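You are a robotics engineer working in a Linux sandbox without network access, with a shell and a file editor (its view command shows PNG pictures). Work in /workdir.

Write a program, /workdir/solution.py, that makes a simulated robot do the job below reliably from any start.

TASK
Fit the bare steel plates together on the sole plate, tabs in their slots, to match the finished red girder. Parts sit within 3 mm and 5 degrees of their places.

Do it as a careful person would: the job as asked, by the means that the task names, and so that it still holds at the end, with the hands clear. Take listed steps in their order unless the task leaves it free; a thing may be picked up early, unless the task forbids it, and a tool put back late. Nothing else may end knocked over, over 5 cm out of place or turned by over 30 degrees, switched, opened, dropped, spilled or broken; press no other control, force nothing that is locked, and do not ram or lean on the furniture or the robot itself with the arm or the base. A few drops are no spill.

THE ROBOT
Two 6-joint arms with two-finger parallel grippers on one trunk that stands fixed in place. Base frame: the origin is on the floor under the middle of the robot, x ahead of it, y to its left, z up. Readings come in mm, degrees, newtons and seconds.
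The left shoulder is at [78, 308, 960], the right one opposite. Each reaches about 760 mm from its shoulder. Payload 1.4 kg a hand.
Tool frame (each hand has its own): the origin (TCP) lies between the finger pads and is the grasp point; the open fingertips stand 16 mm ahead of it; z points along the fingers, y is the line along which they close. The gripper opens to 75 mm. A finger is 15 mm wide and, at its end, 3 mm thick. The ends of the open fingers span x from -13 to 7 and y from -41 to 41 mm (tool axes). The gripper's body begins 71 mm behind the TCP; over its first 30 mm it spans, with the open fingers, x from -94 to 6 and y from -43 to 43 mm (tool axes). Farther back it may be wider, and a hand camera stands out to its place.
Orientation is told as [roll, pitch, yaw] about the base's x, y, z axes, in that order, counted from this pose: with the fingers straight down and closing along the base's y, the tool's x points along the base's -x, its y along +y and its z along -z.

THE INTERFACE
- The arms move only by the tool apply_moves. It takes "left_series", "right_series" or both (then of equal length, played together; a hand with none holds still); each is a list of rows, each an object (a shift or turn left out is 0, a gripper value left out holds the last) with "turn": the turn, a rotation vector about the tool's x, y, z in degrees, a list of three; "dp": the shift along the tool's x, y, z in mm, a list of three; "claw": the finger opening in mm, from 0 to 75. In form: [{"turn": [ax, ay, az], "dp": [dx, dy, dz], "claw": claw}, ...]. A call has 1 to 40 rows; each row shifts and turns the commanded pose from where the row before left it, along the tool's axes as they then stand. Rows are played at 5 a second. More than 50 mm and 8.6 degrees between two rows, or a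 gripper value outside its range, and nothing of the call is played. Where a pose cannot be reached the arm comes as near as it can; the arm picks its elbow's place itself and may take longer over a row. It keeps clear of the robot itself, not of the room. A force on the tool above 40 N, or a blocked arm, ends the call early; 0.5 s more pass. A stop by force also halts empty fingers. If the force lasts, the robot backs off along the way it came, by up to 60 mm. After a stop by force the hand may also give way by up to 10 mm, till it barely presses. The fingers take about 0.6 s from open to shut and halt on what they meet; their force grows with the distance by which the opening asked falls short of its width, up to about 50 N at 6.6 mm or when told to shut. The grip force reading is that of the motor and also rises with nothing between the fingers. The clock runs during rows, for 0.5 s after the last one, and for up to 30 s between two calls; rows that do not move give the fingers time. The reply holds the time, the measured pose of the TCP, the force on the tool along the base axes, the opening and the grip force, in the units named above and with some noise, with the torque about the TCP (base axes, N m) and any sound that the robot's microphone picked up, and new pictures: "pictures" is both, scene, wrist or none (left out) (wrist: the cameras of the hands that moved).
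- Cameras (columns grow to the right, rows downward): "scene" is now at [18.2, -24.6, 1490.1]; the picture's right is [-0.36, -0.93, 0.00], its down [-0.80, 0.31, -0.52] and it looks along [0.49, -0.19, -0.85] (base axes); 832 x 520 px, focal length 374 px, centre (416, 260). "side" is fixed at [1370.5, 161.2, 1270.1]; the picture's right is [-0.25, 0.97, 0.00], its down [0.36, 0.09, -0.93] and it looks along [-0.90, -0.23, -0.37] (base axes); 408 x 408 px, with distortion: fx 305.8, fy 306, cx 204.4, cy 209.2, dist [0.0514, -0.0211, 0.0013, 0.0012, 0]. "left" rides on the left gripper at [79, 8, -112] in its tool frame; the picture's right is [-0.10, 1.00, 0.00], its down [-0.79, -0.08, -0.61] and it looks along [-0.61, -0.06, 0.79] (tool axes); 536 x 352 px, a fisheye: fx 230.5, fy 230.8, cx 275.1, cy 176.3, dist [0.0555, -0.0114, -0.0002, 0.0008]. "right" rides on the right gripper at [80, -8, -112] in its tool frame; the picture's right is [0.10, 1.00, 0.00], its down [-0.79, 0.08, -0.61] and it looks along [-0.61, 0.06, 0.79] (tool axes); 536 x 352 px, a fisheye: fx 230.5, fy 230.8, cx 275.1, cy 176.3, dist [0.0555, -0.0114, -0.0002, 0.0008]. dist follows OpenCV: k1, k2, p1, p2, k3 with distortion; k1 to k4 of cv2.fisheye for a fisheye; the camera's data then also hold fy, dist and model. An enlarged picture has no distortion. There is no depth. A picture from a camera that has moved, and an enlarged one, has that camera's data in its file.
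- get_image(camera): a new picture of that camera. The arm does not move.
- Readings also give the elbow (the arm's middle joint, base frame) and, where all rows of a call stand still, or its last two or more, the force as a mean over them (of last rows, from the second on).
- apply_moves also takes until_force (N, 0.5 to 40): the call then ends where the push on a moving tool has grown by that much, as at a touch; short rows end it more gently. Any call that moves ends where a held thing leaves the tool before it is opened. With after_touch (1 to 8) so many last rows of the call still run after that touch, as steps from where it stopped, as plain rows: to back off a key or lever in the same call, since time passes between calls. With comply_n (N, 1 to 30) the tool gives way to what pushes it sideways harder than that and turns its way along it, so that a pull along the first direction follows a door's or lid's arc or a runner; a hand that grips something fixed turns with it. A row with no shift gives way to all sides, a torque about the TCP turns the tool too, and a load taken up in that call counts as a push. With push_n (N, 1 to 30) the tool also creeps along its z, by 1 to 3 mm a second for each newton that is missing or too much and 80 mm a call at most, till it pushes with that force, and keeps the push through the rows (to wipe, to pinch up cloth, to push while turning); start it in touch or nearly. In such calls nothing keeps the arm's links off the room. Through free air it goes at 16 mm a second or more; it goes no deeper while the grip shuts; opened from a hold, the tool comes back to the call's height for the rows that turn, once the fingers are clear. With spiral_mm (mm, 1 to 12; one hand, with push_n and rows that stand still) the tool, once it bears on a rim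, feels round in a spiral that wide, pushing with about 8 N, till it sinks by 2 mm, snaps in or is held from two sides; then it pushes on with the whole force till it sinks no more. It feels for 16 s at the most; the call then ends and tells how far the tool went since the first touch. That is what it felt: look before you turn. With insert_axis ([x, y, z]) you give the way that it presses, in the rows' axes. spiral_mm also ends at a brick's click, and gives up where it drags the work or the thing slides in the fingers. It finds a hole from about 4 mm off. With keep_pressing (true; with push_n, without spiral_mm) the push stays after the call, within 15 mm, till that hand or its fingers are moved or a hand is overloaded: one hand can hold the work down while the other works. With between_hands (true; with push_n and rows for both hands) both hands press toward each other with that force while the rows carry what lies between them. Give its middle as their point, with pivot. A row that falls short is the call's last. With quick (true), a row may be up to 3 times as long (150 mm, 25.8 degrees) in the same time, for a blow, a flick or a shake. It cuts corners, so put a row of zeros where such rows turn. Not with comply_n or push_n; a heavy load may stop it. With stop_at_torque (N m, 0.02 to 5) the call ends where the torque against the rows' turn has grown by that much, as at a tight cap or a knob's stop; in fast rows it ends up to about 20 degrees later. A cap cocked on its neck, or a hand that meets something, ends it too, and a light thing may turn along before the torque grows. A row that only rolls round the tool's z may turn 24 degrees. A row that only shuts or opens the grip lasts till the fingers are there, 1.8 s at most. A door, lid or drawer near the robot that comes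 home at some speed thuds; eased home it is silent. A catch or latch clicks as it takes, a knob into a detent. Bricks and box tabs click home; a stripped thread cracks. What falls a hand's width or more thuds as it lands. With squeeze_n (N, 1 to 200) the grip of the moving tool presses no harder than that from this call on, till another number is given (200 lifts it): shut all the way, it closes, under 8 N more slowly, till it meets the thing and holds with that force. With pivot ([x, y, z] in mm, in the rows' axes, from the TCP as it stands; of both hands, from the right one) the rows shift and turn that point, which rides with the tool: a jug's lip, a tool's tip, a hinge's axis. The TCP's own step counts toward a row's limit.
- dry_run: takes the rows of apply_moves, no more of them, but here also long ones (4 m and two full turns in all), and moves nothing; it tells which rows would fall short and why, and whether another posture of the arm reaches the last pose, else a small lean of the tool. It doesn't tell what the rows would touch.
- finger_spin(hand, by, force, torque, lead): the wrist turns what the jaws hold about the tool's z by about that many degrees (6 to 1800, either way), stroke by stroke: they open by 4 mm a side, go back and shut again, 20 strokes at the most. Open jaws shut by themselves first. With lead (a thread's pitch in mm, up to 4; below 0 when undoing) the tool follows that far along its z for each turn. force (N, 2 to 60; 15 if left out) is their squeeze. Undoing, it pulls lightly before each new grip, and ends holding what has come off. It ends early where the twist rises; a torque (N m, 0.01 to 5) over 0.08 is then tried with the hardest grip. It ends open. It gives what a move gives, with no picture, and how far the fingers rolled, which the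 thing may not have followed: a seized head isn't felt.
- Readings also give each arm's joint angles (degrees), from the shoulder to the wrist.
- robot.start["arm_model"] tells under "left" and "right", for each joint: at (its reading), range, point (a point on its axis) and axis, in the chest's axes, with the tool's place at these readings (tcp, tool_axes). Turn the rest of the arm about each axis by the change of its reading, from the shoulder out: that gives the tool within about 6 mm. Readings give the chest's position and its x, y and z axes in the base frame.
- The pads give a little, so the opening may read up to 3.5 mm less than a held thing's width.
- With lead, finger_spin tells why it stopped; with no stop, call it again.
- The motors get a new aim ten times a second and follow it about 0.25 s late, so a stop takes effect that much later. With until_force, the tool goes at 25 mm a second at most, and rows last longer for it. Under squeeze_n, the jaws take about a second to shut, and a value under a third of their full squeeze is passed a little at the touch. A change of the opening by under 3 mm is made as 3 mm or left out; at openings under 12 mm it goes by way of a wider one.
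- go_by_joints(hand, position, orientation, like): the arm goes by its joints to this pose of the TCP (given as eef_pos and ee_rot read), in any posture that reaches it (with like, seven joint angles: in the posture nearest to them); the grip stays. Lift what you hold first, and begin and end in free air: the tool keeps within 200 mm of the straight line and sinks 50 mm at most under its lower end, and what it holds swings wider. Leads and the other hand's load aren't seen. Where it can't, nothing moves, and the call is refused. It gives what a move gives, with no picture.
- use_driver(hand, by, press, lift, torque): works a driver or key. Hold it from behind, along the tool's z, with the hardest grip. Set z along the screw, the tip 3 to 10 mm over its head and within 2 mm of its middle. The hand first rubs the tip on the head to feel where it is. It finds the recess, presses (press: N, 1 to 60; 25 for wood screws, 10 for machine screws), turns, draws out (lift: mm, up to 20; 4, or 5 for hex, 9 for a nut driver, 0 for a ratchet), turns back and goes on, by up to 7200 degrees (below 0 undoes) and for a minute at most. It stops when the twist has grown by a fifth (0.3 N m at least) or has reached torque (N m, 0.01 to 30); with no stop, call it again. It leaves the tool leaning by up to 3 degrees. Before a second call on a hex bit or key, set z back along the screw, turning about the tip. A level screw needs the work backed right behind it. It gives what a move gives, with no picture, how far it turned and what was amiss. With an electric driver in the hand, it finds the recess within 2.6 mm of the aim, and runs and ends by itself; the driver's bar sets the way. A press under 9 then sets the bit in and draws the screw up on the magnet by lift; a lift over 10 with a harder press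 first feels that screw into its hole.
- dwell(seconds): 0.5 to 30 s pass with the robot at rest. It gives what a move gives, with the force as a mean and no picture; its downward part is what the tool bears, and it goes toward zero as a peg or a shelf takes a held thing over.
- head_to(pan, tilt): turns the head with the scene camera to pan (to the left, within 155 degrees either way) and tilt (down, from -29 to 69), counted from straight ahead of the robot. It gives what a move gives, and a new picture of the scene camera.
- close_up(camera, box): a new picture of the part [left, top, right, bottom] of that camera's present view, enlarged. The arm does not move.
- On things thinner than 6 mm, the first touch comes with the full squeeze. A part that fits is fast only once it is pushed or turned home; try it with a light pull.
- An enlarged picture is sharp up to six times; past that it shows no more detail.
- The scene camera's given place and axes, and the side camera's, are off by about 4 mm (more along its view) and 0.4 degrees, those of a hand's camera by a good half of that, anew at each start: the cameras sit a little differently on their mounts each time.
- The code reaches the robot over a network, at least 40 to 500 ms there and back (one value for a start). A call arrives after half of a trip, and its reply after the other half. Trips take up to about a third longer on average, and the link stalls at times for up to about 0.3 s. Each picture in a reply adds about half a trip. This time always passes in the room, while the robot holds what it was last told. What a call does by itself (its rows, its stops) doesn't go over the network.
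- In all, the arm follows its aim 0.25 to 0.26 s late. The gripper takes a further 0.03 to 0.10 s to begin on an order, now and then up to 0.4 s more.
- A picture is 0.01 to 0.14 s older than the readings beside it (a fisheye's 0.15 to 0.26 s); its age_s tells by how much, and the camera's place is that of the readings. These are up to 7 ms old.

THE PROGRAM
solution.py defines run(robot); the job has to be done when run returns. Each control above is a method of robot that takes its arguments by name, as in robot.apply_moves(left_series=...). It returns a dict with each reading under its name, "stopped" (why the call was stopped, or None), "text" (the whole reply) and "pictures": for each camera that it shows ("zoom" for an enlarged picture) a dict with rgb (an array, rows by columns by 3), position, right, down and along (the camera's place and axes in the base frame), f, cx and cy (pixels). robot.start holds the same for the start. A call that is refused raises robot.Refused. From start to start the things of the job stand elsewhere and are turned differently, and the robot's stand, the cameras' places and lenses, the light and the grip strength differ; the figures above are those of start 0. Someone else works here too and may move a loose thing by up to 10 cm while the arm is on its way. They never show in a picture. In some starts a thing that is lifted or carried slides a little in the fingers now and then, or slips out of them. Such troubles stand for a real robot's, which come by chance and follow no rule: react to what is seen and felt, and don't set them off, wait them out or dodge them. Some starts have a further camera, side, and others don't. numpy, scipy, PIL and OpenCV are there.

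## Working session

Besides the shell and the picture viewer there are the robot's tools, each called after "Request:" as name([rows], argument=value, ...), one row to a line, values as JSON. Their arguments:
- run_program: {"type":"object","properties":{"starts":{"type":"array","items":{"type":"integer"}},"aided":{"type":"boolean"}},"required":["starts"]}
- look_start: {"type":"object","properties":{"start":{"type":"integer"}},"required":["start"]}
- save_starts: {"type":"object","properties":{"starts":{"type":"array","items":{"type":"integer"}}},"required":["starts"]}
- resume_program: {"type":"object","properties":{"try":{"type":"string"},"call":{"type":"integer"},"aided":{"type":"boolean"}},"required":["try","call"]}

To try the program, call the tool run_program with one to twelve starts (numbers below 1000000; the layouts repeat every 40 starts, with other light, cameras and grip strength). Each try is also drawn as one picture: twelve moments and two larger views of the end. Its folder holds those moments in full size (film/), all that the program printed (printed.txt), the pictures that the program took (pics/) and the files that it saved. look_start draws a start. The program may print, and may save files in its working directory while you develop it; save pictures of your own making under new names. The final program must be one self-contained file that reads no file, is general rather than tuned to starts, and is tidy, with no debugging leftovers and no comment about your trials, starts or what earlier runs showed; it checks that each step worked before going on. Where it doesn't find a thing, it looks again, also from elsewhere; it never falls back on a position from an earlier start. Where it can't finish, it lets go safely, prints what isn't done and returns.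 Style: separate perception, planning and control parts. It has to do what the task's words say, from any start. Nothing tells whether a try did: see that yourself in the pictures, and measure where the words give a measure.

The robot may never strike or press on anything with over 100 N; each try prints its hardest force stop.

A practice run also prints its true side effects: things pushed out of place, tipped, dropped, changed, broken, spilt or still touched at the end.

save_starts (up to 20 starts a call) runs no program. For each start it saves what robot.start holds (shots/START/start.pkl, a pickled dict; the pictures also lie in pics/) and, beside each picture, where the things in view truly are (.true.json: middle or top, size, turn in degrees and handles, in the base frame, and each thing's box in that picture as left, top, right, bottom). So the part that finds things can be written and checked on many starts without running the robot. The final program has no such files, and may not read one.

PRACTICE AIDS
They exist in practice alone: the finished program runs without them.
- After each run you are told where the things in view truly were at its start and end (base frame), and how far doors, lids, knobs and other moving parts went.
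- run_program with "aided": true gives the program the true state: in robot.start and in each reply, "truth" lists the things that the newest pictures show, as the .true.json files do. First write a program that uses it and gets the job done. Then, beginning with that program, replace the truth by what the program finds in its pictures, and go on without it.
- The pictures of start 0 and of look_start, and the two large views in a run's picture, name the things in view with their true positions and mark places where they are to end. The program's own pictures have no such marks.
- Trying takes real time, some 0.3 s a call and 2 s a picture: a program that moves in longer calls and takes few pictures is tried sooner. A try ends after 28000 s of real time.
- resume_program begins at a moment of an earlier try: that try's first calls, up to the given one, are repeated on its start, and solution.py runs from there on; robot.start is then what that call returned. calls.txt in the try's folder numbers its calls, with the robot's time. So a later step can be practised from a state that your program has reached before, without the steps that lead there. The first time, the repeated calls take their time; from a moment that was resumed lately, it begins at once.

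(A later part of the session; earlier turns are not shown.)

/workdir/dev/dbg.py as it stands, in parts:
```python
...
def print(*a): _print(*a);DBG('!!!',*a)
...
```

Request:
run_program(starts=[105,106,107,108,111,112,113,114,115,118,119,124], aided=false)

```text
start 105: the program ran to its end; ended at 1020 s after 565 calls; force stops 0; side effects: none; picture: runs/034_start105/film.png
truly, at the start (base frame, mm): sole plate middle [531.0, 146.0, 745.0], turned -94.0 degrees; slotted web middle [500.0, -340.0, 787.0], turned -90.0 degrees; stiffener middle [400.0, 300.0, 780.0], turned 0.0 degrees; stiffener middle [400.0, 250.0, 780.0], turned 0.0 degrees; stiffener middle [400.0, 150.0, 780.0], turned 0.0 degrees; girder end plate middle [400.0, 350.0, 793.0], turned 0.0 degrees; girder end plate middle [400.0, 200.0, 793.0], turned 0.0 degrees; flange plate middle [290.0, -34.0, 765.0], turned -92.0 degrees; purlin cleat middle [350.0, -315.0, 777.0], turned 0.0 degrees; purlin cleat middle [350.0, -365.0, 777.0], turned 0.0 degrees; slotted gusset middle [350.0, -265.0, 771.0], turned 0.0 degrees; slotted gusset middle [350.0, -415.0, 771.0], turned 0.0 degrees
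truly, at the end (base frame, mm): sole plate middle [511.0, -28.0, 745.0], turned -110.0 degrees; slotted web middle [511.0, -28.0, 780.0], turned -110.0 degrees; stiffener middle [532.0, 28.0, 782.0], turned -19.0 degrees; stiffener middle [511.0, -28.0, 782.0], turned -20.0 degrees; stiffener middle [491.0, -85.0, 782.0], turned -19.0 degrees; girder end plate middle [550.0, 79.0, 786.0], turned -19.0 degrees; girder end plate middle [473.0, -135.0, 786.0], turned -20.0 degrees; flange plate middle [511.0, -28.0, 817.0], turned -110.0 degrees; purlin cleat middle [484.0, -103.0, 843.0], turned -20.0 degrees; purlin cleat middle [538.0, 47.0, 843.0], turned -20.0 degrees; slotted gusset middle [532.0, 29.0, 843.0], turned 70.0 degrees; slotted gusset middle [490.0, -85.0, 843.0], turned -110.0 degrees
Trouble: stopped in row 17 (right hand): the held thing left the tool; the commanded pose is now the measured one.
The girder is complete.

start 106: the program ran to its end; ended at 746 s after 432 calls; force stops 0; side effects: none; picture: runs/034_start106/film.png
truly, at the start (base frame, mm): sole plate middle [500.0, -50.0, 745.0], turned -93.0 degrees; slotted web middle [600.0, -340.0, 787.0], turned -90.0 degrees; stiffener middle [500.0, 300.0, 780.0], turned 0.0 degrees; stiffener middle [500.0, 250.0, 780.0], turned 0.0 degrees; stiffener middle [500.0, 150.0, 780.0], turned 0.0 degrees; girder end plate middle [500.0, 350.0, 793.0], turned 0.0 degrees; girder end plate middle [500.0, 200.0, 793.0], turned 0.0 degrees; flange plate middle [385.0, -30.0, 765.0], turned -90.0 degrees; purlin cleat middle [450.0, -315.0, 777.0], turned 0.0 degrees; purlin cleat middle [450.0, -365.0, 777.0], turned 0.0 degrees; slotted gusset middle [450.0,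 -265.0, 771.0], turned 0.0 degrees; slotted gusset middle [450.0, -415.0, 771.0], turned 0.0 degrees
truly, at the end (base frame, mm): sole plate middle [500.0, -50.0, 745.0], turned -93.0 degrees; slotted web middle [499.0, -50.0, 780.0], turned -93.0 degrees; stiffener middle [502.0, 10.0, 782.0], turned -3.0 degrees; stiffener middle [496.0, -110.0, 782.0], turned -3.0 degrees; stiffener middle [499.0, -50.0, 782.0], turned -3.0 degrees; girder end plate middle [494.0, -164.0, 786.0], turned -3.0 degrees; girder end plate middle [504.0, 64.0, 786.0], turned -2.0 degrees; flange plate middle [499.0, -51.0, 817.0], turned -93.0 degrees; purlin cleat middle [495.0, -131.0, 843.0], turned -3.0 degrees; purlin cleat middle [502.0, 29.0, 843.0], turned -3.0 degrees; slotted gusset middle [502.0, 9.0, 843.0], turned 87.0 degrees; slotted gusset middle [496.0, -111.0, 843.0], turned -93.0 degrees
The girder is complete.

start 107: the program ran to its end; ended at 811 s after 461 calls; force stops 0; side effects: none; picture: runs/034_start107/film.png
truly, at the start (base frame, mm): sole plate middle [576.0, 35.0, 745.0], turned -104.0 degrees; slotted web middle [600.0, -290.0, 787.0], turned -90.0 degrees; stiffener middle [500.0, 350.0, 780.0], turned 0.0 degrees; stiffener middle [500.0, 300.0, 780.0], turned 0.0 degrees; stiffener middle [500.0, 200.0, 780.0], turned 0.0 degrees; girder end plate middle [500.0, 400.0, 793.0], turned 0.0 degrees; girder end plate middle [500.0, 250.0, 793.0], turned 0.0 degrees; flange plate middle [387.0, 24.0, 765.0], turned -95.0 degrees; purlin cleat middle [450.0, -265.0, 777.0], turned 0.0 degrees; purlin cleat middle [450.0, -315.0, 777.0], turned 0.0 degrees; slotted gusset middle [450.0, -215.0, 771.0], turned 0.0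 degrees; slotted gusset middle [450.0, -365.0, 771.0], turned 0.0 degrees
truly, at the end (base frame, mm): sole plate middle [492.0, -20.0, 745.0], turned -90.0 degrees; slotted web middle [492.0, -20.0, 780.0], turned -90.0 degrees; stiffener middle [492.0, -20.0, 782.0], turned 0.0 degrees; stiffener middle [492.0, -80.0, 782.0], turned 0.0 degrees; stiffener middle [491.0, 39.0, 782.0], turned 0.0 degrees; girder end plate middle [491.0, 94.0, 786.0], turned 0.0 degrees; girder end plate middle [491.0, -134.0, 786.0], turned 0.0 degrees; flange plate middle [491.0, -20.0, 817.0], turned -90.0 degrees; purlin cleat middle [492.0, 60.0, 843.0], turned 0.0 degrees; purlin cleat middle [491.0, -100.0, 843.0], turned 0.0 degrees; slotted gusset middle [492.0, 40.0, 843.0], turned 90.0 degrees; slotted gusset middle [491.0, -81.0, 843.0], turned -90.0 degrees
The girder is complete.

start 108: the program ran to its end; ended at 785 s after 438 calls; force stops 0; side effects: none; picture: runs/034_start108/film.png
truly, at the start (base frame, mm): sole plate middle [582.0, -108.0, 745.0], turned -116.0 degrees; slotted web middle [600.0, -390.0, 787.0], turned -90.0 degrees; stiffener middle [500.0, 250.0, 780.0], turned 0.0 degrees; stiffener middle [500.0, 200.0, 780.0], turned 0.0 degrees; stiffener middle [500.0, 100.0, 780.0], turned 0.0 degrees; girder end plate middle [500.0, 300.0, 793.0], turned 0.0 degrees; girder end plate middle [500.0, 150.0, 793.0], turned 0.0 degrees; flange plate middle [386.0, -75.0, 765.0], turned -96.0 degrees; purlin cleat middle [450.0, -365.0, 777.0], turned 0.0 degrees; purlin cleat middle [450.0, -415.0, 777.0], turned 0.0 degrees; slotted gusset middle [450.0, -315.0, 771.0], turned 0.0 degrees; slotted gusset middle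 [450.0, -465.0, 771.0], turned 0.0 degrees
truly, at the end (base frame, mm): sole plate middle [562.0, -118.0, 745.0], turned -104.0 degrees; slotted web middle [562.0, -118.0, 780.0], turned -104.0 degrees; stiffener middle [576.0, -60.0, 782.0], turned -14.0 degrees; stiffener middle [562.0, -118.0, 782.0], turned -14.0 degrees; stiffener middle [548.0, -176.0, 782.0], turned -13.0 degrees; girder end plate middle [589.0, -8.0, 786.0], turned -14.0 degrees; girder end plate middle [536.0, -229.0, 786.0], turned -13.0 degrees; flange plate middle [562.0, -118.0, 817.0], turned -104.0 degrees; purlin cleat middle [543.0, -195.0, 843.0], turned -14.0 degrees; purlin cleat middle [581.0, -40.0, 843.0], turned -14.0 degrees; slotted gusset middle [577.0, -59.0, 843.0], turned 76.0 degrees; slotted gusset middle [547.0, -176.0, 843.0], turned -103.0 degrees
The girder is complete.

start 111: the program ran to its end; ended at 909 s after 442 calls; force stops 0; side effects: none; picture: runs/034_start111/film.png
truly, at the start (base frame, mm): sole plate middle [489.0, 8.0, 745.0], turned 61.0 degrees; slotted web middle [500.0, -290.0, 787.0], turned -90.0 degrees; stiffener middle [400.0, 350.0, 780.0], turned 0.0 degrees; stiffener middle [400.0, 300.0, 780.0], turned 0.0 degrees; stiffener middle [400.0, 200.0, 780.0], turned 0.0 degrees; girder end plate middle [400.0, 400.0, 793.0], turned 0.0 degrees; girder end plate middle [400.0, 250.0, 793.0], turned 0.0 degrees; flange plate middle [285.0, 20.0, 765.0], turned -90.0 degrees; purlin cleat middle [350.0, -265.0, 777.0], turned 0.0 degrees; purlin cleat middle [350.0, -315.0, 777.0], turned 0.0 degrees; slotted gusset middle [350.0, -215.0, 771.0], turned 0.0 degrees; slotted gusset middle [350.0,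 -365.0, 771.0], turned 0.0 degrees
truly, at the end (base frame, mm): sole plate middle [438.0, -10.0, 745.0], turned 93.0 degrees; slotted web middle [438.0, -11.0, 780.0], turned 93.0 degrees; stiffener middle [441.0, -71.0, 782.0], turned 3.0 degrees; stiffener middle [438.0, -11.0, 782.0], turned 3.0 degrees; stiffener middle [434.0, 49.0, 782.0], turned 3.0 degrees; girder end plate middle [444.0, -124.0, 786.0], turned 4.0 degrees; girder end plate middle [431.0, 103.0, 786.0], turned 4.0 degrees; flange plate middle [438.0, -11.0, 817.0], turned -87.0 degrees; purlin cleat middle [442.0, -91.0, 843.0], turned 3.0 degrees; purlin cleat middle [433.0, 69.0, 843.0], turned 3.0 degrees; slotted gusset middle [434.0, 50.0, 843.0], turned 93.0 degrees; slotted gusset middle [440.0, -71.0, 843.0], turned -87.0 degrees
The girder is complete.

start 112: the program ran to its end; ended at 865 s after 487 calls; force stops 0; side effects: none; picture: runs/034_start112/film.png
truly, at the start (base frame, mm): sole plate middle [610.0, -98.0, 745.0], turned -101.0 degrees; slotted web middle [650.0, -390.0, 787.0], turned -90.0 degrees; stiffener middle [550.0, 250.0, 780.0], turned 0.0 degrees; stiffener middle [550.0, 200.0, 780.0], turned 0.0 degrees; stiffener middle [550.0, 100.0, 780.0], turned 0.0 degrees; girder end plate middle [550.0, 300.0, 793.0], turned 0.0 degrees; girder end plate middle [550.0, 150.0, 793.0], turned 0.0 degrees; flange plate middle [440.0, -75.0, 765.0], turned -89.0 degrees; purlin cleat middle [500.0, -365.0, 777.0], turned 0.0 degrees; purlin cleat middle [500.0, -415.0, 777.0], turned 0.0 degrees; slotted gusset middle [500.0, -315.0, 771.0], turned 0.0 degrees; slotted gusset middle [500.0, -465.0, 771.0], turned 0.0 degrees
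truly, at the end (base frame, mm): sole plate middle [586.0, -120.0, 745.0], turned -107.0 degrees; slotted web middle [586.0, -120.0, 780.0], turned -107.0 degrees; stiffener middle [586.0, -120.0, 782.0], turned -17.0 degrees; stiffener middle [603.0, -62.0, 782.0], turned -17.0 degrees; stiffener middle [568.0, -178.0, 782.0], turned -17.0 degrees; girder end plate middle [619.0, -11.0, 786.0], turned -17.0 degrees; girder end plate middle [553.0, -229.0, 786.0], turned -16.0 degrees; flange plate middle [586.0, -120.0, 817.0], turned -107.0 degrees; purlin cleat middle [609.0, -43.0, 843.0], turned -17.0 degrees; purlin cleat middle [562.0, -196.0, 843.0], turned -17.0 degrees; slotted gusset middle [568.0, -178.0, 843.0], turned -107.0 degrees; slotted gusset middle [603.0, -62.0, 843.0], turned 73.0 degrees
The girder is complete.

start 113: the program ran to its end; ended at 987 s after 499 calls; force stops 0; side effects: none; picture: runs/034_start113/film.png
truly, at the start (base frame, mm): sole plate middle [555.0, 0.0, 745.0], turned 108.0 degrees; slotted web middle [600.0, -290.0, 787.0], turned -90.0 degrees; stiffener middle [500.0, 350.0, 780.0], turned 0.0 degrees; stiffener middle [500.0, 300.0, 780.0], turned 0.0 degrees; stiffener middle [500.0, 200.0, 780.0], turned 0.0 degrees; girder end plate middle [500.0, 400.0, 793.0], turned 0.0 degrees; girder end plate middle [500.0, 250.0, 793.0], turned 0.0 degrees; flange plate middle [385.0, 20.0, 765.0], turned -90.0 degrees; purlin cleat middle [450.0, -265.0, 777.0], turned 0.0 degrees; purlin cleat middle [450.0, -315.0, 777.0], turned 0.0 degrees; slotted gusset middle [451.0, -215.0, 771.0], turned 0.0 degrees; slotted gusset middle [451.0, -365.0, 771.0], turned 0.0 degrees
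truly, at the end (base frame, mm): sole plate middle [526.0, -16.0, 745.0], turned 91.0 degrees; slotted web middle [526.0, -16.0, 780.0], turned -89.0 degrees; stiffener middle [526.0, -15.0, 782.0], turned 1.0 degrees; stiffener middle [524.0, 44.0, 782.0], turned 1.0 degrees; stiffener middle [527.0, -75.0, 782.0], turned 1.0 degrees; girder end plate middle [523.0, 98.0, 786.0], turned 1.0 degrees; girder end plate middle [529.0, -129.0, 786.0], turned 1.0 degrees; flange plate middle [525.0, -16.0, 817.0], turned -89.0 degrees; purlin cleat middle [527.0, -96.0, 843.0], turned 1.0 degrees; purlin cleat middle [524.0, 64.0, 843.0], turned 1.0 degrees; slotted gusset middle [524.0, 45.0, 843.0], turned 91.0 degrees; slotted gusset middle [527.0, -77.0, 843.0], turned -89.0 degrees
Trouble: stopped in row 10 (right hand): the held thing left the tool; the commanded pose is now the measured one.
Trouble: the cleat slid in the fingers.
The girder is complete.

start 114: the program ran to its end; ended at 757 s after 425 calls; force stops 0; side effects: none; picture: runs/034_start114/film.png
truly, at the start (base frame, mm): sole plate middle [540.0, -121.0, 745.0], turned 108.0 degrees; slotted web middle [600.0, -390.0, 787.0], turned -90.0 degrees; stiffener middle [500.0, 250.0, 780.0], turned 0.0 degrees; stiffener middle [500.0, 200.0, 780.0], turned 0.0 degrees; stiffener middle [500.0, 100.0, 780.0], turned 0.0 degrees; girder end plate middle [500.0, 300.0, 793.0], turned 0.0 degrees; girder end plate middle [500.0, 150.0, 793.0], turned 0.0 degrees; flange plate middle [385.0, -80.0, 765.0], turned -90.0 degrees; purlin cleat middle [450.0, -365.0, 777.0], turned 0.0 degrees; purlin cleat middle [450.0, -415.0, 777.0], turned 0.0 degrees; slotted gusset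 middle [450.0, -315.0, 771.0], turned 0.0 degrees; slotted gusset middle [450.0, -465.0, 771.0], turned 0.0 degrees
truly, at the end (base frame, mm): sole plate middle [521.0, -96.0, 745.0], turned 92.0 degrees; slotted web middle [521.0, -96.0, 780.0], turned -88.0 degrees; stiffener middle [518.0, -36.0, 782.0], turned 2.0 degrees; stiffener middle [521.0, -96.0, 782.0], turned 2.0 degrees; stiffener middle [523.0, -156.0, 782.0], turned 2.0 degrees; girder end plate middle [517.0, 18.0, 786.0], turned 2.0 degrees; girder end plate middle [525.0, -210.0, 786.0], turned 2.0 degrees; flange plate middle [521.0, -96.0, 817.0], turned -88.0 degrees; purlin cleat middle [523.0, -176.0, 843.0], turned 2.0 degrees; purlin cleat middle [518.0, -16.0, 843.0], turned 2.0 degrees; slotted gusset middle [518.0, -36.0, 843.0], turned 92.0 degrees; slotted gusset middle [523.0, -156.0, 843.0], turned -88.0 degrees
The girder is complete.

start 115: the program ran to its end; ended at 812 s after 422 calls; force stops 0; side effects: none; picture: runs/034_start115/film.png
truly, at the start (base frame, mm): sole plate middle [519.0, -89.0, 745.0], turned -89.0 degrees; slotted web middle [500.0, -390.0, 787.0], turned -90.0 degrees; stiffener middle [400.0, 250.0, 780.0], turned 0.0 degrees; stiffener middle [400.0, 200.0, 780.0], turned 0.0 degrees; stiffener middle [400.0, 100.0, 780.0], turned 0.0 degrees; girder end plate middle [400.0, 300.0, 793.0], turned 0.0 degrees; girder end plate middle [400.0, 150.0, 793.0], turned 0.0 degrees; flange plate middle [285.0, -80.0, 765.0], turned -90.0 degrees; purlin cleat middle [350.0, -365.0, 777.0], turned 0.0 degrees; purlin cleat middle [350.0, -415.0, 777.0], turned 0.0 degrees; slotted gusset middle [350.0, -315.0, 771.0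], turned 0.0 degrees; slotted gusset middle [350.0, -465.0, 771.0], turned 0.0 degrees; finished girder middle [700.0, -100.0, 806.0], turned -102.0 degrees
truly, at the end (base frame, mm): sole plate middle [519.0, -89.0, 745.0], turned -89.0 degrees; slotted web middle [518.0, -90.0, 780.0], turned 91.0 degrees; stiffener middle [517.0, -30.0, 782.0], turned 2.0 degrees; stiffener middle [518.0, -89.0, 782.0], turned 1.0 degrees; stiffener middle [520.0, -149.0, 782.0], turned 2.0 degrees; girder end plate middle [516.0, 24.0, 786.0], turned 2.0 degrees; girder end plate middle [521.0, -203.0, 786.0], turned 1.0 degrees; flange plate middle [518.0, -90.0, 817.0], turned 91.0 degrees; purlin cleat middle [516.0, -10.0, 843.0], turned 1.0 degrees; purlin cleat middle [520.0, -169.0, 843.0], turned 1.0 degrees; slotted gusset middle [520.0, -149.0, 843.0], turned -89.0 degrees; slotted gusset middle [517.0, -30.0, 843.0], turned 91.0 degrees
The girder is complete.

start 118: the program ran to its end; ended at 994 s after 497 calls; force stops 0; side effects: none; picture: runs/034_start118/film.png
truly, at the start (base frame, mm): sole plate middle [596.0, -119.0, 745.0], turned 105.0 degrees; slotted web middle [650.0, -390.0, 787.0], turned -90.0 degrees; stiffener middle [550.0, 250.0, 780.0], turned 0.0 degrees; stiffener middle [550.0, 200.0, 780.0], turned 0.0 degrees; stiffener middle [550.0, 100.0, 780.0], turned 0.0 degrees; girder end plate middle [550.0, 300.0, 793.0], turned 0.0 degrees; girder end plate middle [550.0, 150.0, 793.0], turned 0.0 degrees; flange plate middle [435.0, -80.0, 765.0], turned -90.0 degrees; purlin cleat middle [500.0, -365.0, 777.0], turned 0.0 degrees; purlin cleat middle [500.0, -415.0, 777.0], turned 0.0 degrees; slotted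 gusset middle [500.0, -315.0, 771.0], turned 0.0 degrees; slotted gusset middle [500.0, -465.0, 771.0], turned 0.0 degrees
truly, at the end (base frame, mm): sole plate middle [553.0, -102.0, 745.0], turned 76.0 degrees; slotted web middle [553.0, -102.0, 780.0], turned -104.0 degrees; stiffener middle [553.0, -102.0, 782.0], turned -14.0 degrees; stiffener middle [567.0, -44.0, 782.0], turned -13.0 degrees; stiffener middle [538.0, -160.0, 782.0], turned -14.0 degrees; girder end plate middle [580.0, 9.0, 786.0], turned -14.0 degrees; girder end plate middle [526.0, -213.0, 786.0], turned -14.0 degrees; flange plate middle [553.0, -103.0, 817.0], turned -104.0 degrees; purlin cleat middle [533.0, -180.0, 843.0], turned -14.0 degrees; purlin cleat middle [572.0, -25.0, 843.0], turned -14.0 degrees; slotted gusset middle [538.0, -161.0, 843.0], turned -104.0 degrees; slotted gusset middle [566.0, -44.0, 843.0], turned 76.0 degrees
The girder is complete.

start 119: the program ran to its end; ended at 830 s after 425 calls; force stops 0; side effects: none; picture: runs/034_start119/film.png
truly, at the start (base frame, mm): sole plate middle [411.0, 30.0, 745.0], turned -72.0 degrees; slotted web middle [500.0, -290.0, 787.0], turned -90.0 degrees; stiffener middle [400.0, 350.0, 780.0], turned 0.0 degrees; stiffener middle [400.0, 300.0, 780.0], turned 0.0 degrees; stiffener middle [400.0, 200.0, 780.0], turned 0.0 degrees; girder end plate middle [400.0, 400.0, 793.0], turned 0.0 degrees; girder end plate middle [400.0, 250.0, 793.0], turned 0.0 degrees; flange plate middle [293.0, 19.0, 765.0], turned -91.0 degrees; purlin cleat middle [350.0, -265.0, 777.0], turned 0.0 degrees; purlin cleat middle [350.0, -315.0, 777.0], turned 0.0 degrees; slotted gusset middle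 [350.0, -215.0, 771.0], turned 0.0 degrees; slotted gusset middle [350.0, -365.0, 771.0], turned 0.0 degrees; sample sign middle [739.0, 250.0, 777.0], turned -90.0 degrees
truly, at the end (base frame, mm): sole plate middle [411.0, 30.0, 745.0], turned -72.0 degrees; slotted web middle [410.0, 30.0, 780.0], turned 108.0 degrees; stiffener middle [391.0, 87.0, 782.0], turned 18.0 degrees; stiffener middle [429.0, -28.0, 782.0], turned 18.0 degrees; stiffener middle [410.0, 30.0, 782.0], turned 18.0 degrees; girder end plate middle [446.0, -78.0, 786.0], turned 18.0 degrees; girder end plate middle [375.0, 138.0, 786.0], turned 18.0 degrees; flange plate middle [410.0, 30.0, 817.0], turned -72.0 degrees; purlin cleat middle [385.0, 106.0, 843.0], turned 18.0 degrees; purlin cleat middle [435.0, -46.0, 843.0], turned 18.0 degrees; slotted gusset middle [391.0, 87.0, 843.0], turned 108.0 degrees; slotted gusset middle [429.0, -28.0, 843.0], turned -72.0 degrees
The girder is complete.

start 124: the program ran to its end; ended at 1065 s after 522 calls; force stops 0; side effects: none; picture: runs/034_start124/film.png
truly, at the start (base frame, mm): sole plate middle [583.0, -42.0, 745.0], turned 117.0 degrees; slotted web middle [600.0, -340.0, 787.0], turned -90.0 degrees; stiffener middle [500.0, 300.0, 780.0], turned 0.0 degrees; stiffener middle [500.0, 250.0, 780.0], turned 0.0 degrees; stiffener middle [500.0, 150.0, 780.0], turned 0.0 degrees; girder end plate middle [500.0, 350.0, 793.0], turned 0.0 degrees; girder end plate middle [500.0, 200.0, 793.0], turned 0.0 degrees; flange plate middle [385.0, -30.0, 765.0], turned -90.0 degrees; purlin cleat middle [450.0, -315.0, 777.0], turned 0.0 degrees; purlin cleat middle [450.0, -365.0, 777.0], turned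 0.0 degrees; slotted gusset middle [450.0, -265.0, 771.0], turned 0.0 degrees; slotted gusset middle [450.0, -415.0, 771.0], turned 0.0 degrees
truly, at the end (base frame, mm): sole plate middle [522.0, -35.0, 745.0], turned 89.0 degrees; slotted web middle [522.0, -35.0, 780.0], turned -91.0 degrees; stiffener middle [522.0, -35.0, 782.0], turned -1.0 degrees; stiffener middle [521.0, -95.0, 782.0], turned -1.0 degrees; stiffener middle [522.0, 25.0, 782.0], turned -1.0 degrees; girder end plate middle [523.0, 79.0, 786.0], turned 0.0 degrees; girder end plate middle [520.0, -149.0, 786.0], turned -1.0 degrees; flange plate middle [522.0, -35.0, 817.0], turned -91.0 degrees; purlin cleat middle [520.0, -115.0, 843.0], turned -1.0 degrees; purlin cleat middle [522.0, 45.0, 843.0], turned 0.0 degrees; slotted gusset middle [522.0, 26.0, 843.0], turned 89.0 degrees; slotted gusset middle [521.0, -95.0, 843.0], turned -91.0 degrees
Trouble: stopped in row 8 (left hand): the held thing left the tool; the commanded pose is now the measured one.
The girder is complete.
```

```bash
cd /workdir; cp solution.py solution_final_034.py; cat > /tmp/chk34.py <<'E'
import numpy as np
# sole, web, 3 stiffeners, 2 ends, flange, 2 cleats, 2 gussets : x y z turn
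D={
105:"511 -28 745 -110;511 -28 780 -110;532 28 782 -19;511 -28 782 -20;491 -85 782 -19;550 79 786 -19;473 -135 786 -20;511 -28 817 -110;484 -103 843 -20;538 47 843 -20;532 29 843 70;490 -85 843 -110",
106:"500 -50 745 -93;499 -50 780 -93;502 10 782 -3;496 -110 782 -3;499 -50 782 -3;494 -164 786 -3;504 64 786 -2;499 -51 817 -93;495 -131 843 -3;502 29 843 -3;502 9 843 87;496 -111 843 -93",
107:"492 -20 745 -90;492 -20 780 -90;492 -20 782 0;492 -80 782 0;491 39 782 0;491 94 786 0;491 -134 786 0;491 -20 817 -90;492 60 843 0;491 -100 843 0;492 40 843 90;491 -81 843 -90",
108:"562 -118 745 -104;562 -118 780 -104;576 -60 782 -14;562 -118 782 -14;548 -176 782 -13;589 -8 786 -14;536 -229 786 -13;562 -118 817 -104;543 -195 843 -14;581 -40 843 -14;577 -59 843 76;547 -176 843 -103",
111:"438 -10 745 93;438 -11 780 93;441 -71 782 3;438 -11 782 3;434 49 782 3;444 -124 786 4;431 103 786 4;438 -11 817 -87;442 -91 843 3;433 69 843 3;434 50 843 93;440 -71 843 -87",
112:"586 -120 745 -107;586 -120 780 -107;586 -120 782 -17;603 -62 782 -17;568 -178 782 -17;619 -11 786 -17;553 -229 786 -16;586 -120 817 -107;609 -43 843 -17;562 -196 843 -17;568 -178 843 -107;603 -62 843 73",
113:"526 -16 745 91;526 -16 780 -89;526 -15 782 1;524 44 782 1;527 -75 782 1;523 98 786 1;529 -129 786 1;525 -16 817 -89;527 -96 843 1;524 64 843 1;524 45 843 91;527 -77 843 -89",
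114:"521 -96 745 92;521 -96 780 -88;518 -36 782 2;521 -96 782 2;523 -156 782 2;517 18 786 2;525 -210 786 2;521 -96 817 -88;523 -176 843 2;518 -16 843 2;518 -36 843 92;523 -156 843 -88",
115:"519 -89 745 -89;518 -90 780 91;517 -30 782 2;518 -89 782 1;520 -149 782 2;516 24 786 2;521 -203 786 1;518 -90 817 91;516 -10 843 1;520 -169 843 1;520 -149 843 -89;517 -30 843 91",
118:"553 -102 745 76;553 -102 780 -104;553 -102 782 -14;567 -44 782 -13;538 -160 782 -14;580 9 786 -14;526 -213 786 -14;553 -103 817 -104;533 -180 843 -14;572 -25 843 -14;538 -161 843 -104;566 -44 843 76",
119:"411 30 745 -72;410 30 780 108;391 87 782 18;429 -28 782 18;410 30 782 18;446 -78 786 18;375 138 786 18;410 30 817 -72;385 106 843 18;435 -46 843 18;391 87 843 108;429 -28 843 -72",
124:"522 -35 745 89;522 -35 780 -91;522 -35 782 -1;521 -95 782 -1;522 25 782 -1;523 79 786 0;520 -149 786 -1;522 -35 817 -91;520 -115 843 -1;522 45 843 0;522 26 843 89;521 -95 843 -91"}
G=[("web",[1],[0],780,0),("stiff",[2,3,4],[-60,0,60],782,90),("end",[5,6],[-114,114],786,90),("flange",[7],[0],817,0),("cleat",[8,9],[-80,80],843,90),("gusset",[10,11],[-60.5,60.5],843,0)]
for s,t in D.items():
    A=np.array([[float(v) for v in r.split()] for r in t.split(';')])
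    a=np.radians(A[0,3]);u=np.array([np.cos(a),np.sin(a)]);v=np.array([-u[1],u[0]])
    wd=wa=0
    for n,idx,al,z,turn in G:
        R=sorted([((A[i,:2]-A[0,:2])@u,(A[i,:2]-A[0,:2])@v,A[i,2],A[i,3]) for i in idx])
        for r,x in zip(R,al):
            wd=max(wd,np.linalg.norm([r[0]-x,r[1],r[2]-z])); wa=max(wa,abs((r[3]-A[0,3]-turn+90)%180-90))
    print(s,round(wd,1),'mm',wa,'deg')
E
python3 /tmp/chk34.py; for s in 105 113 124; do echo == $s; cat runs/034_start$s/printed.txt; done
```

```text
105 1.0 mm 1.0 deg
106 2.4 mm 1.0 deg
107 1.4 mm 0 deg
108 1.6 mm 1.0 deg
111 1.3 mm 1.0 deg
112 0.8 mm 1.0 deg
113 1.4 mm 0 deg
114 1.0 mm 0 deg
115 1.9 mm 1.0 deg
118 1.8 mm 1.0 deg
119 1.5 mm 0 deg
124 1.4 mm 1.0 deg
== 105
Trouble: stopped in row 17 (right hand): the held thing left the tool; the commanded pose is now the measured one.
The girder is complete.
== 113
Trouble: stopped in row 10 (right hand): the held thing left the tool; the commanded pose is now the measured one.
Trouble: the cleat slid in the fingers.
The girder is complete.
== 124
Trouble: stopped in row 8 (left hand): the held thing left the tool; the commanded pose is now the measured one.
The girder is complete.
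```

View /workdir/runs/034_start105/film.png

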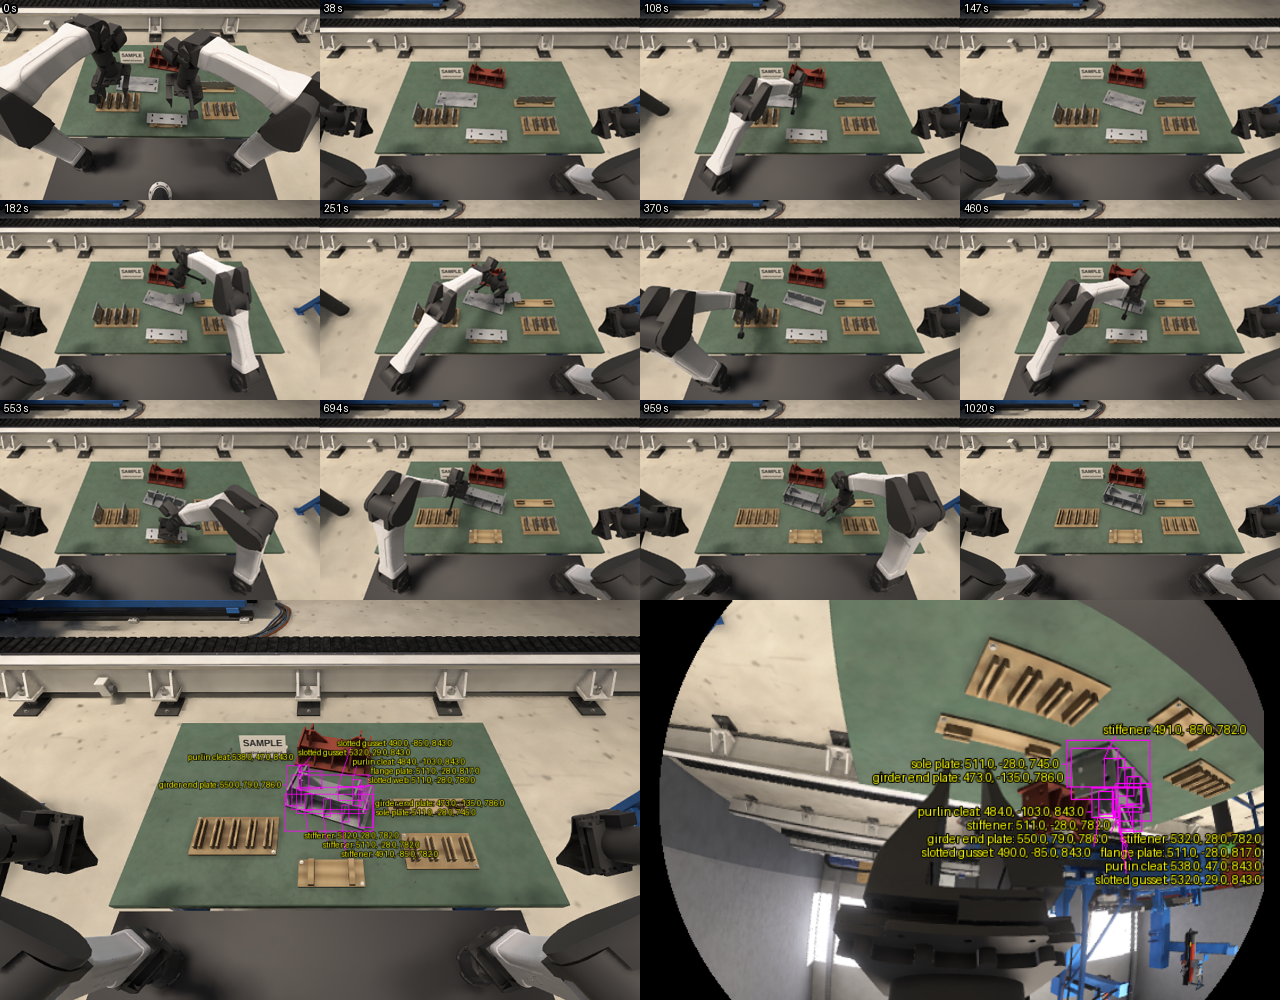

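View /workdir/runs/034_start113/film.png

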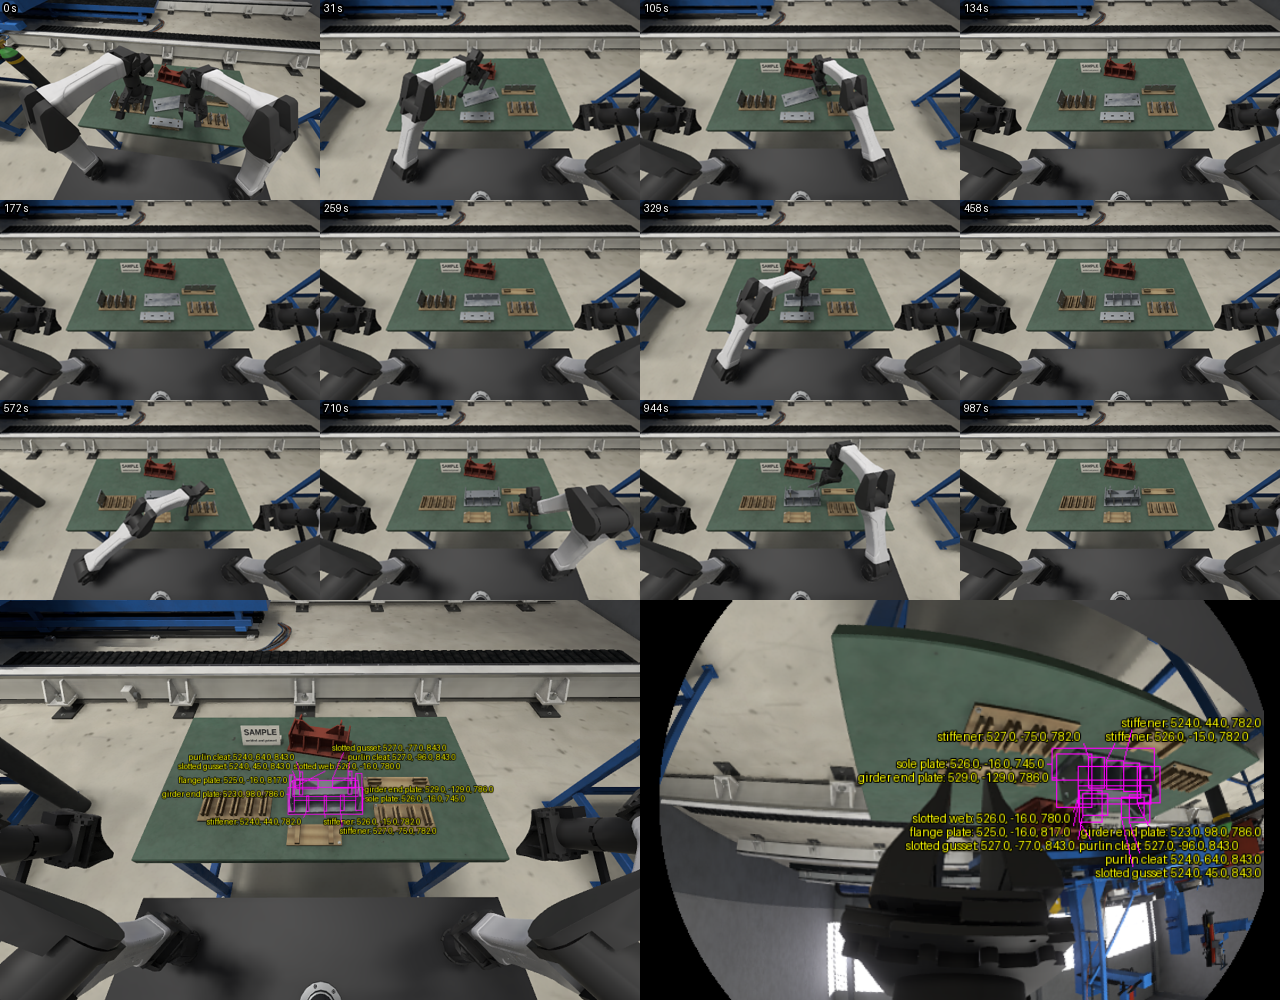

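View /workdir/runs/034_start124/film.png

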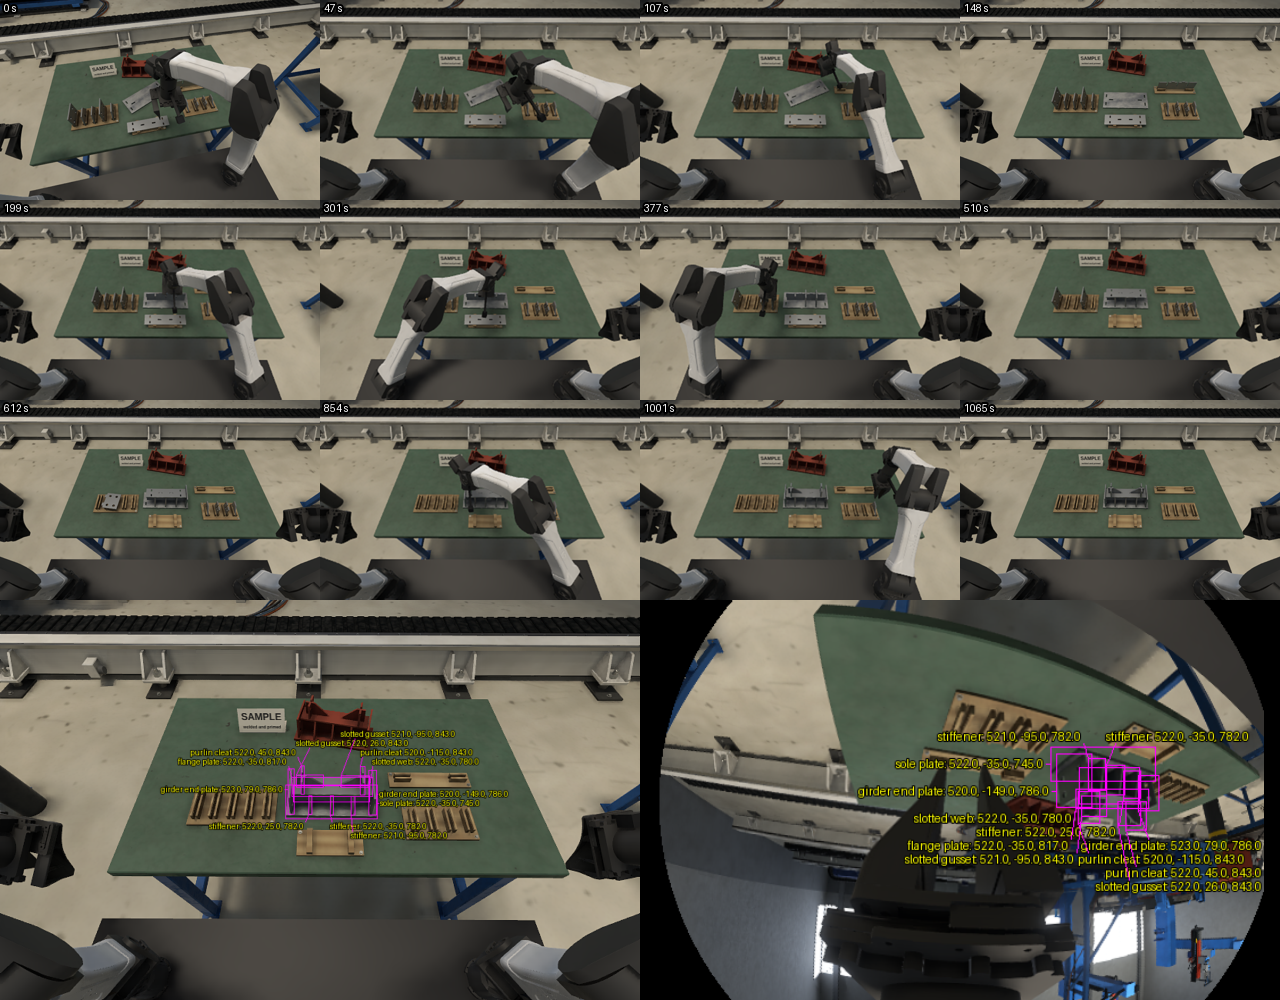

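```bash
cd /workdir; sed -n 1,60p solution.py; echo ...; grep -n "^# \|^class " solution.py | head -70; echo ...; tail -75 solution.py; grep -n -i "start [0-9]\|trial\|earlier run\|debug\|todo" solution.py
```

```text
"""Builds a tab-and-slot girder from loose steel plates with two soft arms.

Perception fits the edges of plate models to the pictures of the head and hand
cameras, planning chooses arms, grasps and paths, and control servoes each
plate into its slots and checks the result.
"""
import contextlib
import copy
import functools
import itertools
import operator

import cv2
import numpy as np
from scipy import ndimage
from scipy.optimize import linear_sum_assignment
from scipy.spatial import cKDTree
from scipy.spatial.transform import Rotation


class Trouble(Exception):
    """A step did not work out."""


# ---------------------------------------------------------------------------
# Geometry (millimetres and degrees; poses are 4 x 4 matrices)
# ---------------------------------------------------------------------------

FIRST = operator.itemgetter(0)
UP = np.array([0.0, 0.0, 1.0])
FINGERS_DOWN = np.diag([-1.0, 1.0, -1.0, 1.0])
HALF_TURN = np.diag([-1.0, -1.0, 1.0, 1.0])


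def unit(vector):
    return vector / np.maximum(np.linalg.norm(vector, axis=-1, keepdims=True), 1e-12)


def pose(position=(0, 0, 0), turn=(0, 0, 0)):
    """The pose with this position and rotation vector."""
    matrix = np.eye(4)
    matrix[:3, :3] = cv2.Rodrigues(np.radians(np.asarray(turn, float)))[0]
    matrix[:3, 3] = position
    return matrix


def poses(twists):
    """The poses for many rows of a position and a rotation vector."""
    matrices = np.tile(np.eye(4), (len(twists), 1, 1))
    matrices[:, :3, :3] = Rotation.from_rotvec(twists[:, 3:], degrees=True).as_matrix()
    matrices[:, :3, 3] = twists[:, :3]
    return matrices


def lattice(spans, steps):
    """All the rows whose entries run from minus their span to plus it, in these steps."""
    counts = np.floor(np.divide(spans, steps) + 1e-6).astype(int)
    return (np.indices(2 * counts + 1).reshape(len(counts), -1).T - counts) * np.asarray(steps, float)


...
21:class Trouble(Exception):
25:# ---------------------------------------------------------------------------
26:# Geometry (millimetres and degrees; poses are 4 x 4 matrices)
27:# ---------------------------------------------------------------------------
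117:# ---------------------------------------------------------------------------
118:# Models of the plates and their racks
119:# ---------------------------------------------------------------------------
129:class Prism:
185:class Shape:
210:class Wire:
303:class Node:
332:# ---------------------------------------------------------------------------
333:# Perception: fitting model edges to pictures
334:# ---------------------------------------------------------------------------
368:class View:
418:class Blockers:
448:class Contour:
539:class Fit:
606:class Scene:
636:# ---------------------------------------------------------------------------
637:# Perception: looking for a plate that may lie in any attitude
638:# ---------------------------------------------------------------------------
663:class Clues:
779:# ---------------------------------------------------------------------------
780:# Perception: the head camera's survey of the bench
781:# ---------------------------------------------------------------------------
788:class Overview:
854:class Surveyor:
1015:# ---------------------------------------------------------------------------
1016:# Perception: the hand cameras
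1017:# ---------------------------------------------------------------------------
1134:# ---------------------------------------------------------------------------
1135:# Planning: kinematics
1136:# ---------------------------------------------------------------------------
1143:class Kinematics:
1212:class Calibration:
1266:# ---------------------------------------------------------------------------
1267:# Planning: clearance and routes
1268:# ---------------------------------------------------------------------------
1292:class HandShape:
1328:class FloorPlan:
1390:# ---------------------------------------------------------------------------
1391:# Planning: grasps, and which arm carries which plate
1392:# ---------------------------------------------------------------------------
1408:class Grasp:
1547:class Transfer:
1557:class TransferPlanner:
1702:# ---------------------------------------------------------------------------
1703:# Planning: sliding the sole plate to where the arms reach all its places
1704:# ---------------------------------------------------------------------------
1757:class Stroke:
1766:class SitePlanner:
1881:# ---------------------------------------------------------------------------
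1882:# Control: one soft arm
1883:# ---------------------------------------------------------------------------
1897:class Arm:
2037:# ---------------------------------------------------------------------------
2038:# Control: one arm at work
2039:# ---------------------------------------------------------------------------
2044:class Worker:
2329:# ---------------------------------------------------------------------------
2330:# Control: setting a plate into its slots
2331:# ---------------------------------------------------------------------------
2338:class Insertion:
2512:# ---------------------------------------------------------------------------
2513:# The job
2514:# ---------------------------------------------------------------------------
2520:class Job:
...
            fitted = [self.plate_at(other) for other in range(len(PLACES))]
            if fitted[index]:
                return
            holder = next((worker for worker in self.workers.values() if worker.arm.load), None)
            if holder is None:
                plates = [plate for plate in self.scene.plates if plate.shape is shape and plate not in fitted]
                places = [later for (like, later), plate in zip(PLACES, fitted) if like is shape and not plate]
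                transfer = self.planner.next_transfer(plates, places)
            elif holder.arm.load.shape is shape and not holder.wants_new_grasp:
                transfer = self.planner.onward_transfer(holder.arm.load, holder.arm.side, holder.grasp, place)
            else:
                transfer = Transfer(holder.arm.load, holder.arm.side, holder.grasp, holder.source)
            worker = self.employ(transfer.side)
            if holder is None:
                worker.grab(transfer.plate, transfer.grasp)
                Insertion(worker, worker.source).take_out()
            if transfer.regrasp is None:
                Insertion(worker, transfer.target).run()
            elif worker.hold_out(transfer.target.world, transfer.grasp):
                worker.mate.take_over(transfer.regrasp)
        raise Trouble(f"the {shape.name} did not get to its place")

    def straighten(self, index):
        """Sets the plate in a place true; gives whether a hand could get at it."""
        transfer = self.planner.adjustment(self.plate_at(index), PLACES[index][1])
        if transfer:
            worker = self.employ(transfer.side)
            worker.grab(transfer.plate, transfer.grasp)
            Insertion(worker, transfer.target).adjust()
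        return transfer is not None

    def complete(self, count):
        """Sees to it that the first so many places are filled and their plates sit true."""
        for _ in range(3):
            for index in range(count):
                self.fill(index)
            if count not in INSPECTIONS and self.is_done(count - 1):
                return
            self.inspect()
            faults = [index for index in range(count) if not self.is_done(index)]
            if not [index for index in faults if not self.plate_at(index) or self.straighten(index)]:
                return

    def build(self):
        self.prepare()
        self.persist(self.bring_sole_within_reach)
        for count in range(1, len(PLACES) + 1):
            self.persist(self.complete, count)

    def leave(self):
        """Puts back what the hands still hold, or else on the bench, and takes them clear of the work."""
        for worker in self.workers.values():
            arm = worker.arm
            for attempt in range(4):
                try:
                    worker.withdraw()
                    if arm.load and worker.grasp in rescue_grasps(arm.load.shape):
                        worker.lay_back()
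                    elif arm.load and worker.source.parent and attempt == 0:
                        Insertion(worker, worker.source).run()
                    elif arm.load:
                        worker.set_down(self.planner.parking_spot(arm.load, arm.side, worker.grasp))
                except (Trouble, arm.robot.Refused) as trouble:
                    print(f"Trouble: {trouble}.")


def run(robot):
    job = Job(robot)
    try:
        job.build()
    except (Trouble, robot.Refused) as trouble:
        print(f"Stopping: {trouble}.")
    job.leave()
    missing = [shape.name for index, (shape, _) in enumerate(PLACES) if not job.is_done(index)]
    print("Not properly fitted: " + ", ".join(missing) + "." if missing else "The girder is complete.")
594:    trials = [fitted()]
598:        plate.local = trials[0][1]
601:        trials.append(fitted())
602:    support, plate.local = max(trials, key=lambda trial: trial[0] + 0.07 * (trial is trials[0]))
739:    known, trial = scene.bodies(), Node(shape)
762:        trial.local = place
763:        fit = Fit(views, [trial], known + [trial], {trial: (6, 6, 6, 8, 8, 8)}, (10, 7, 4, 3, 2))
770:        gap = clearance(trial.local, spheres, known, scene.bench_height)
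772:                max(fit.support(view=view) for view in views), trial.local)
926:        def trial(shape, place):
934:            return max((trial(shape, place) for place in places), key=FIRST)
937:        trials = [{shape: either_way(shape, slot) for shape in set(shapes)} for slot in slots]
938:        rows, columns = linear_sum_assignment([[-results[shape][0] for shape in shapes] for results in trials])
939:        return [trials[row][shapes[column]][1] for row, column in zip(rows, columns)]
989:        trials = [(0.48, before, self.sole_view), fitted(before)]
990:        if trials[-1][0] < CLEAR_SUPPORT:
994:            trials += [fitted(guess) for guess in (sole.local, place) if guess is not None]
995:        _, sole.local, self.sole_view = max(trials, key=FIRST)
1775:        trial_sites = sites[::len(sites) // 90 + 1]
1776:        trial_sites = np.concatenate([trial_sites, trial_sites @ HALF_TURN])
1778:        self.options = [self.options_for(index, picks, trial_sites) for index in range(len(PLACES))]
1786:    def options_for(self, index, picks, trial_sites):
1801:                                             for site in trial_sites]
```

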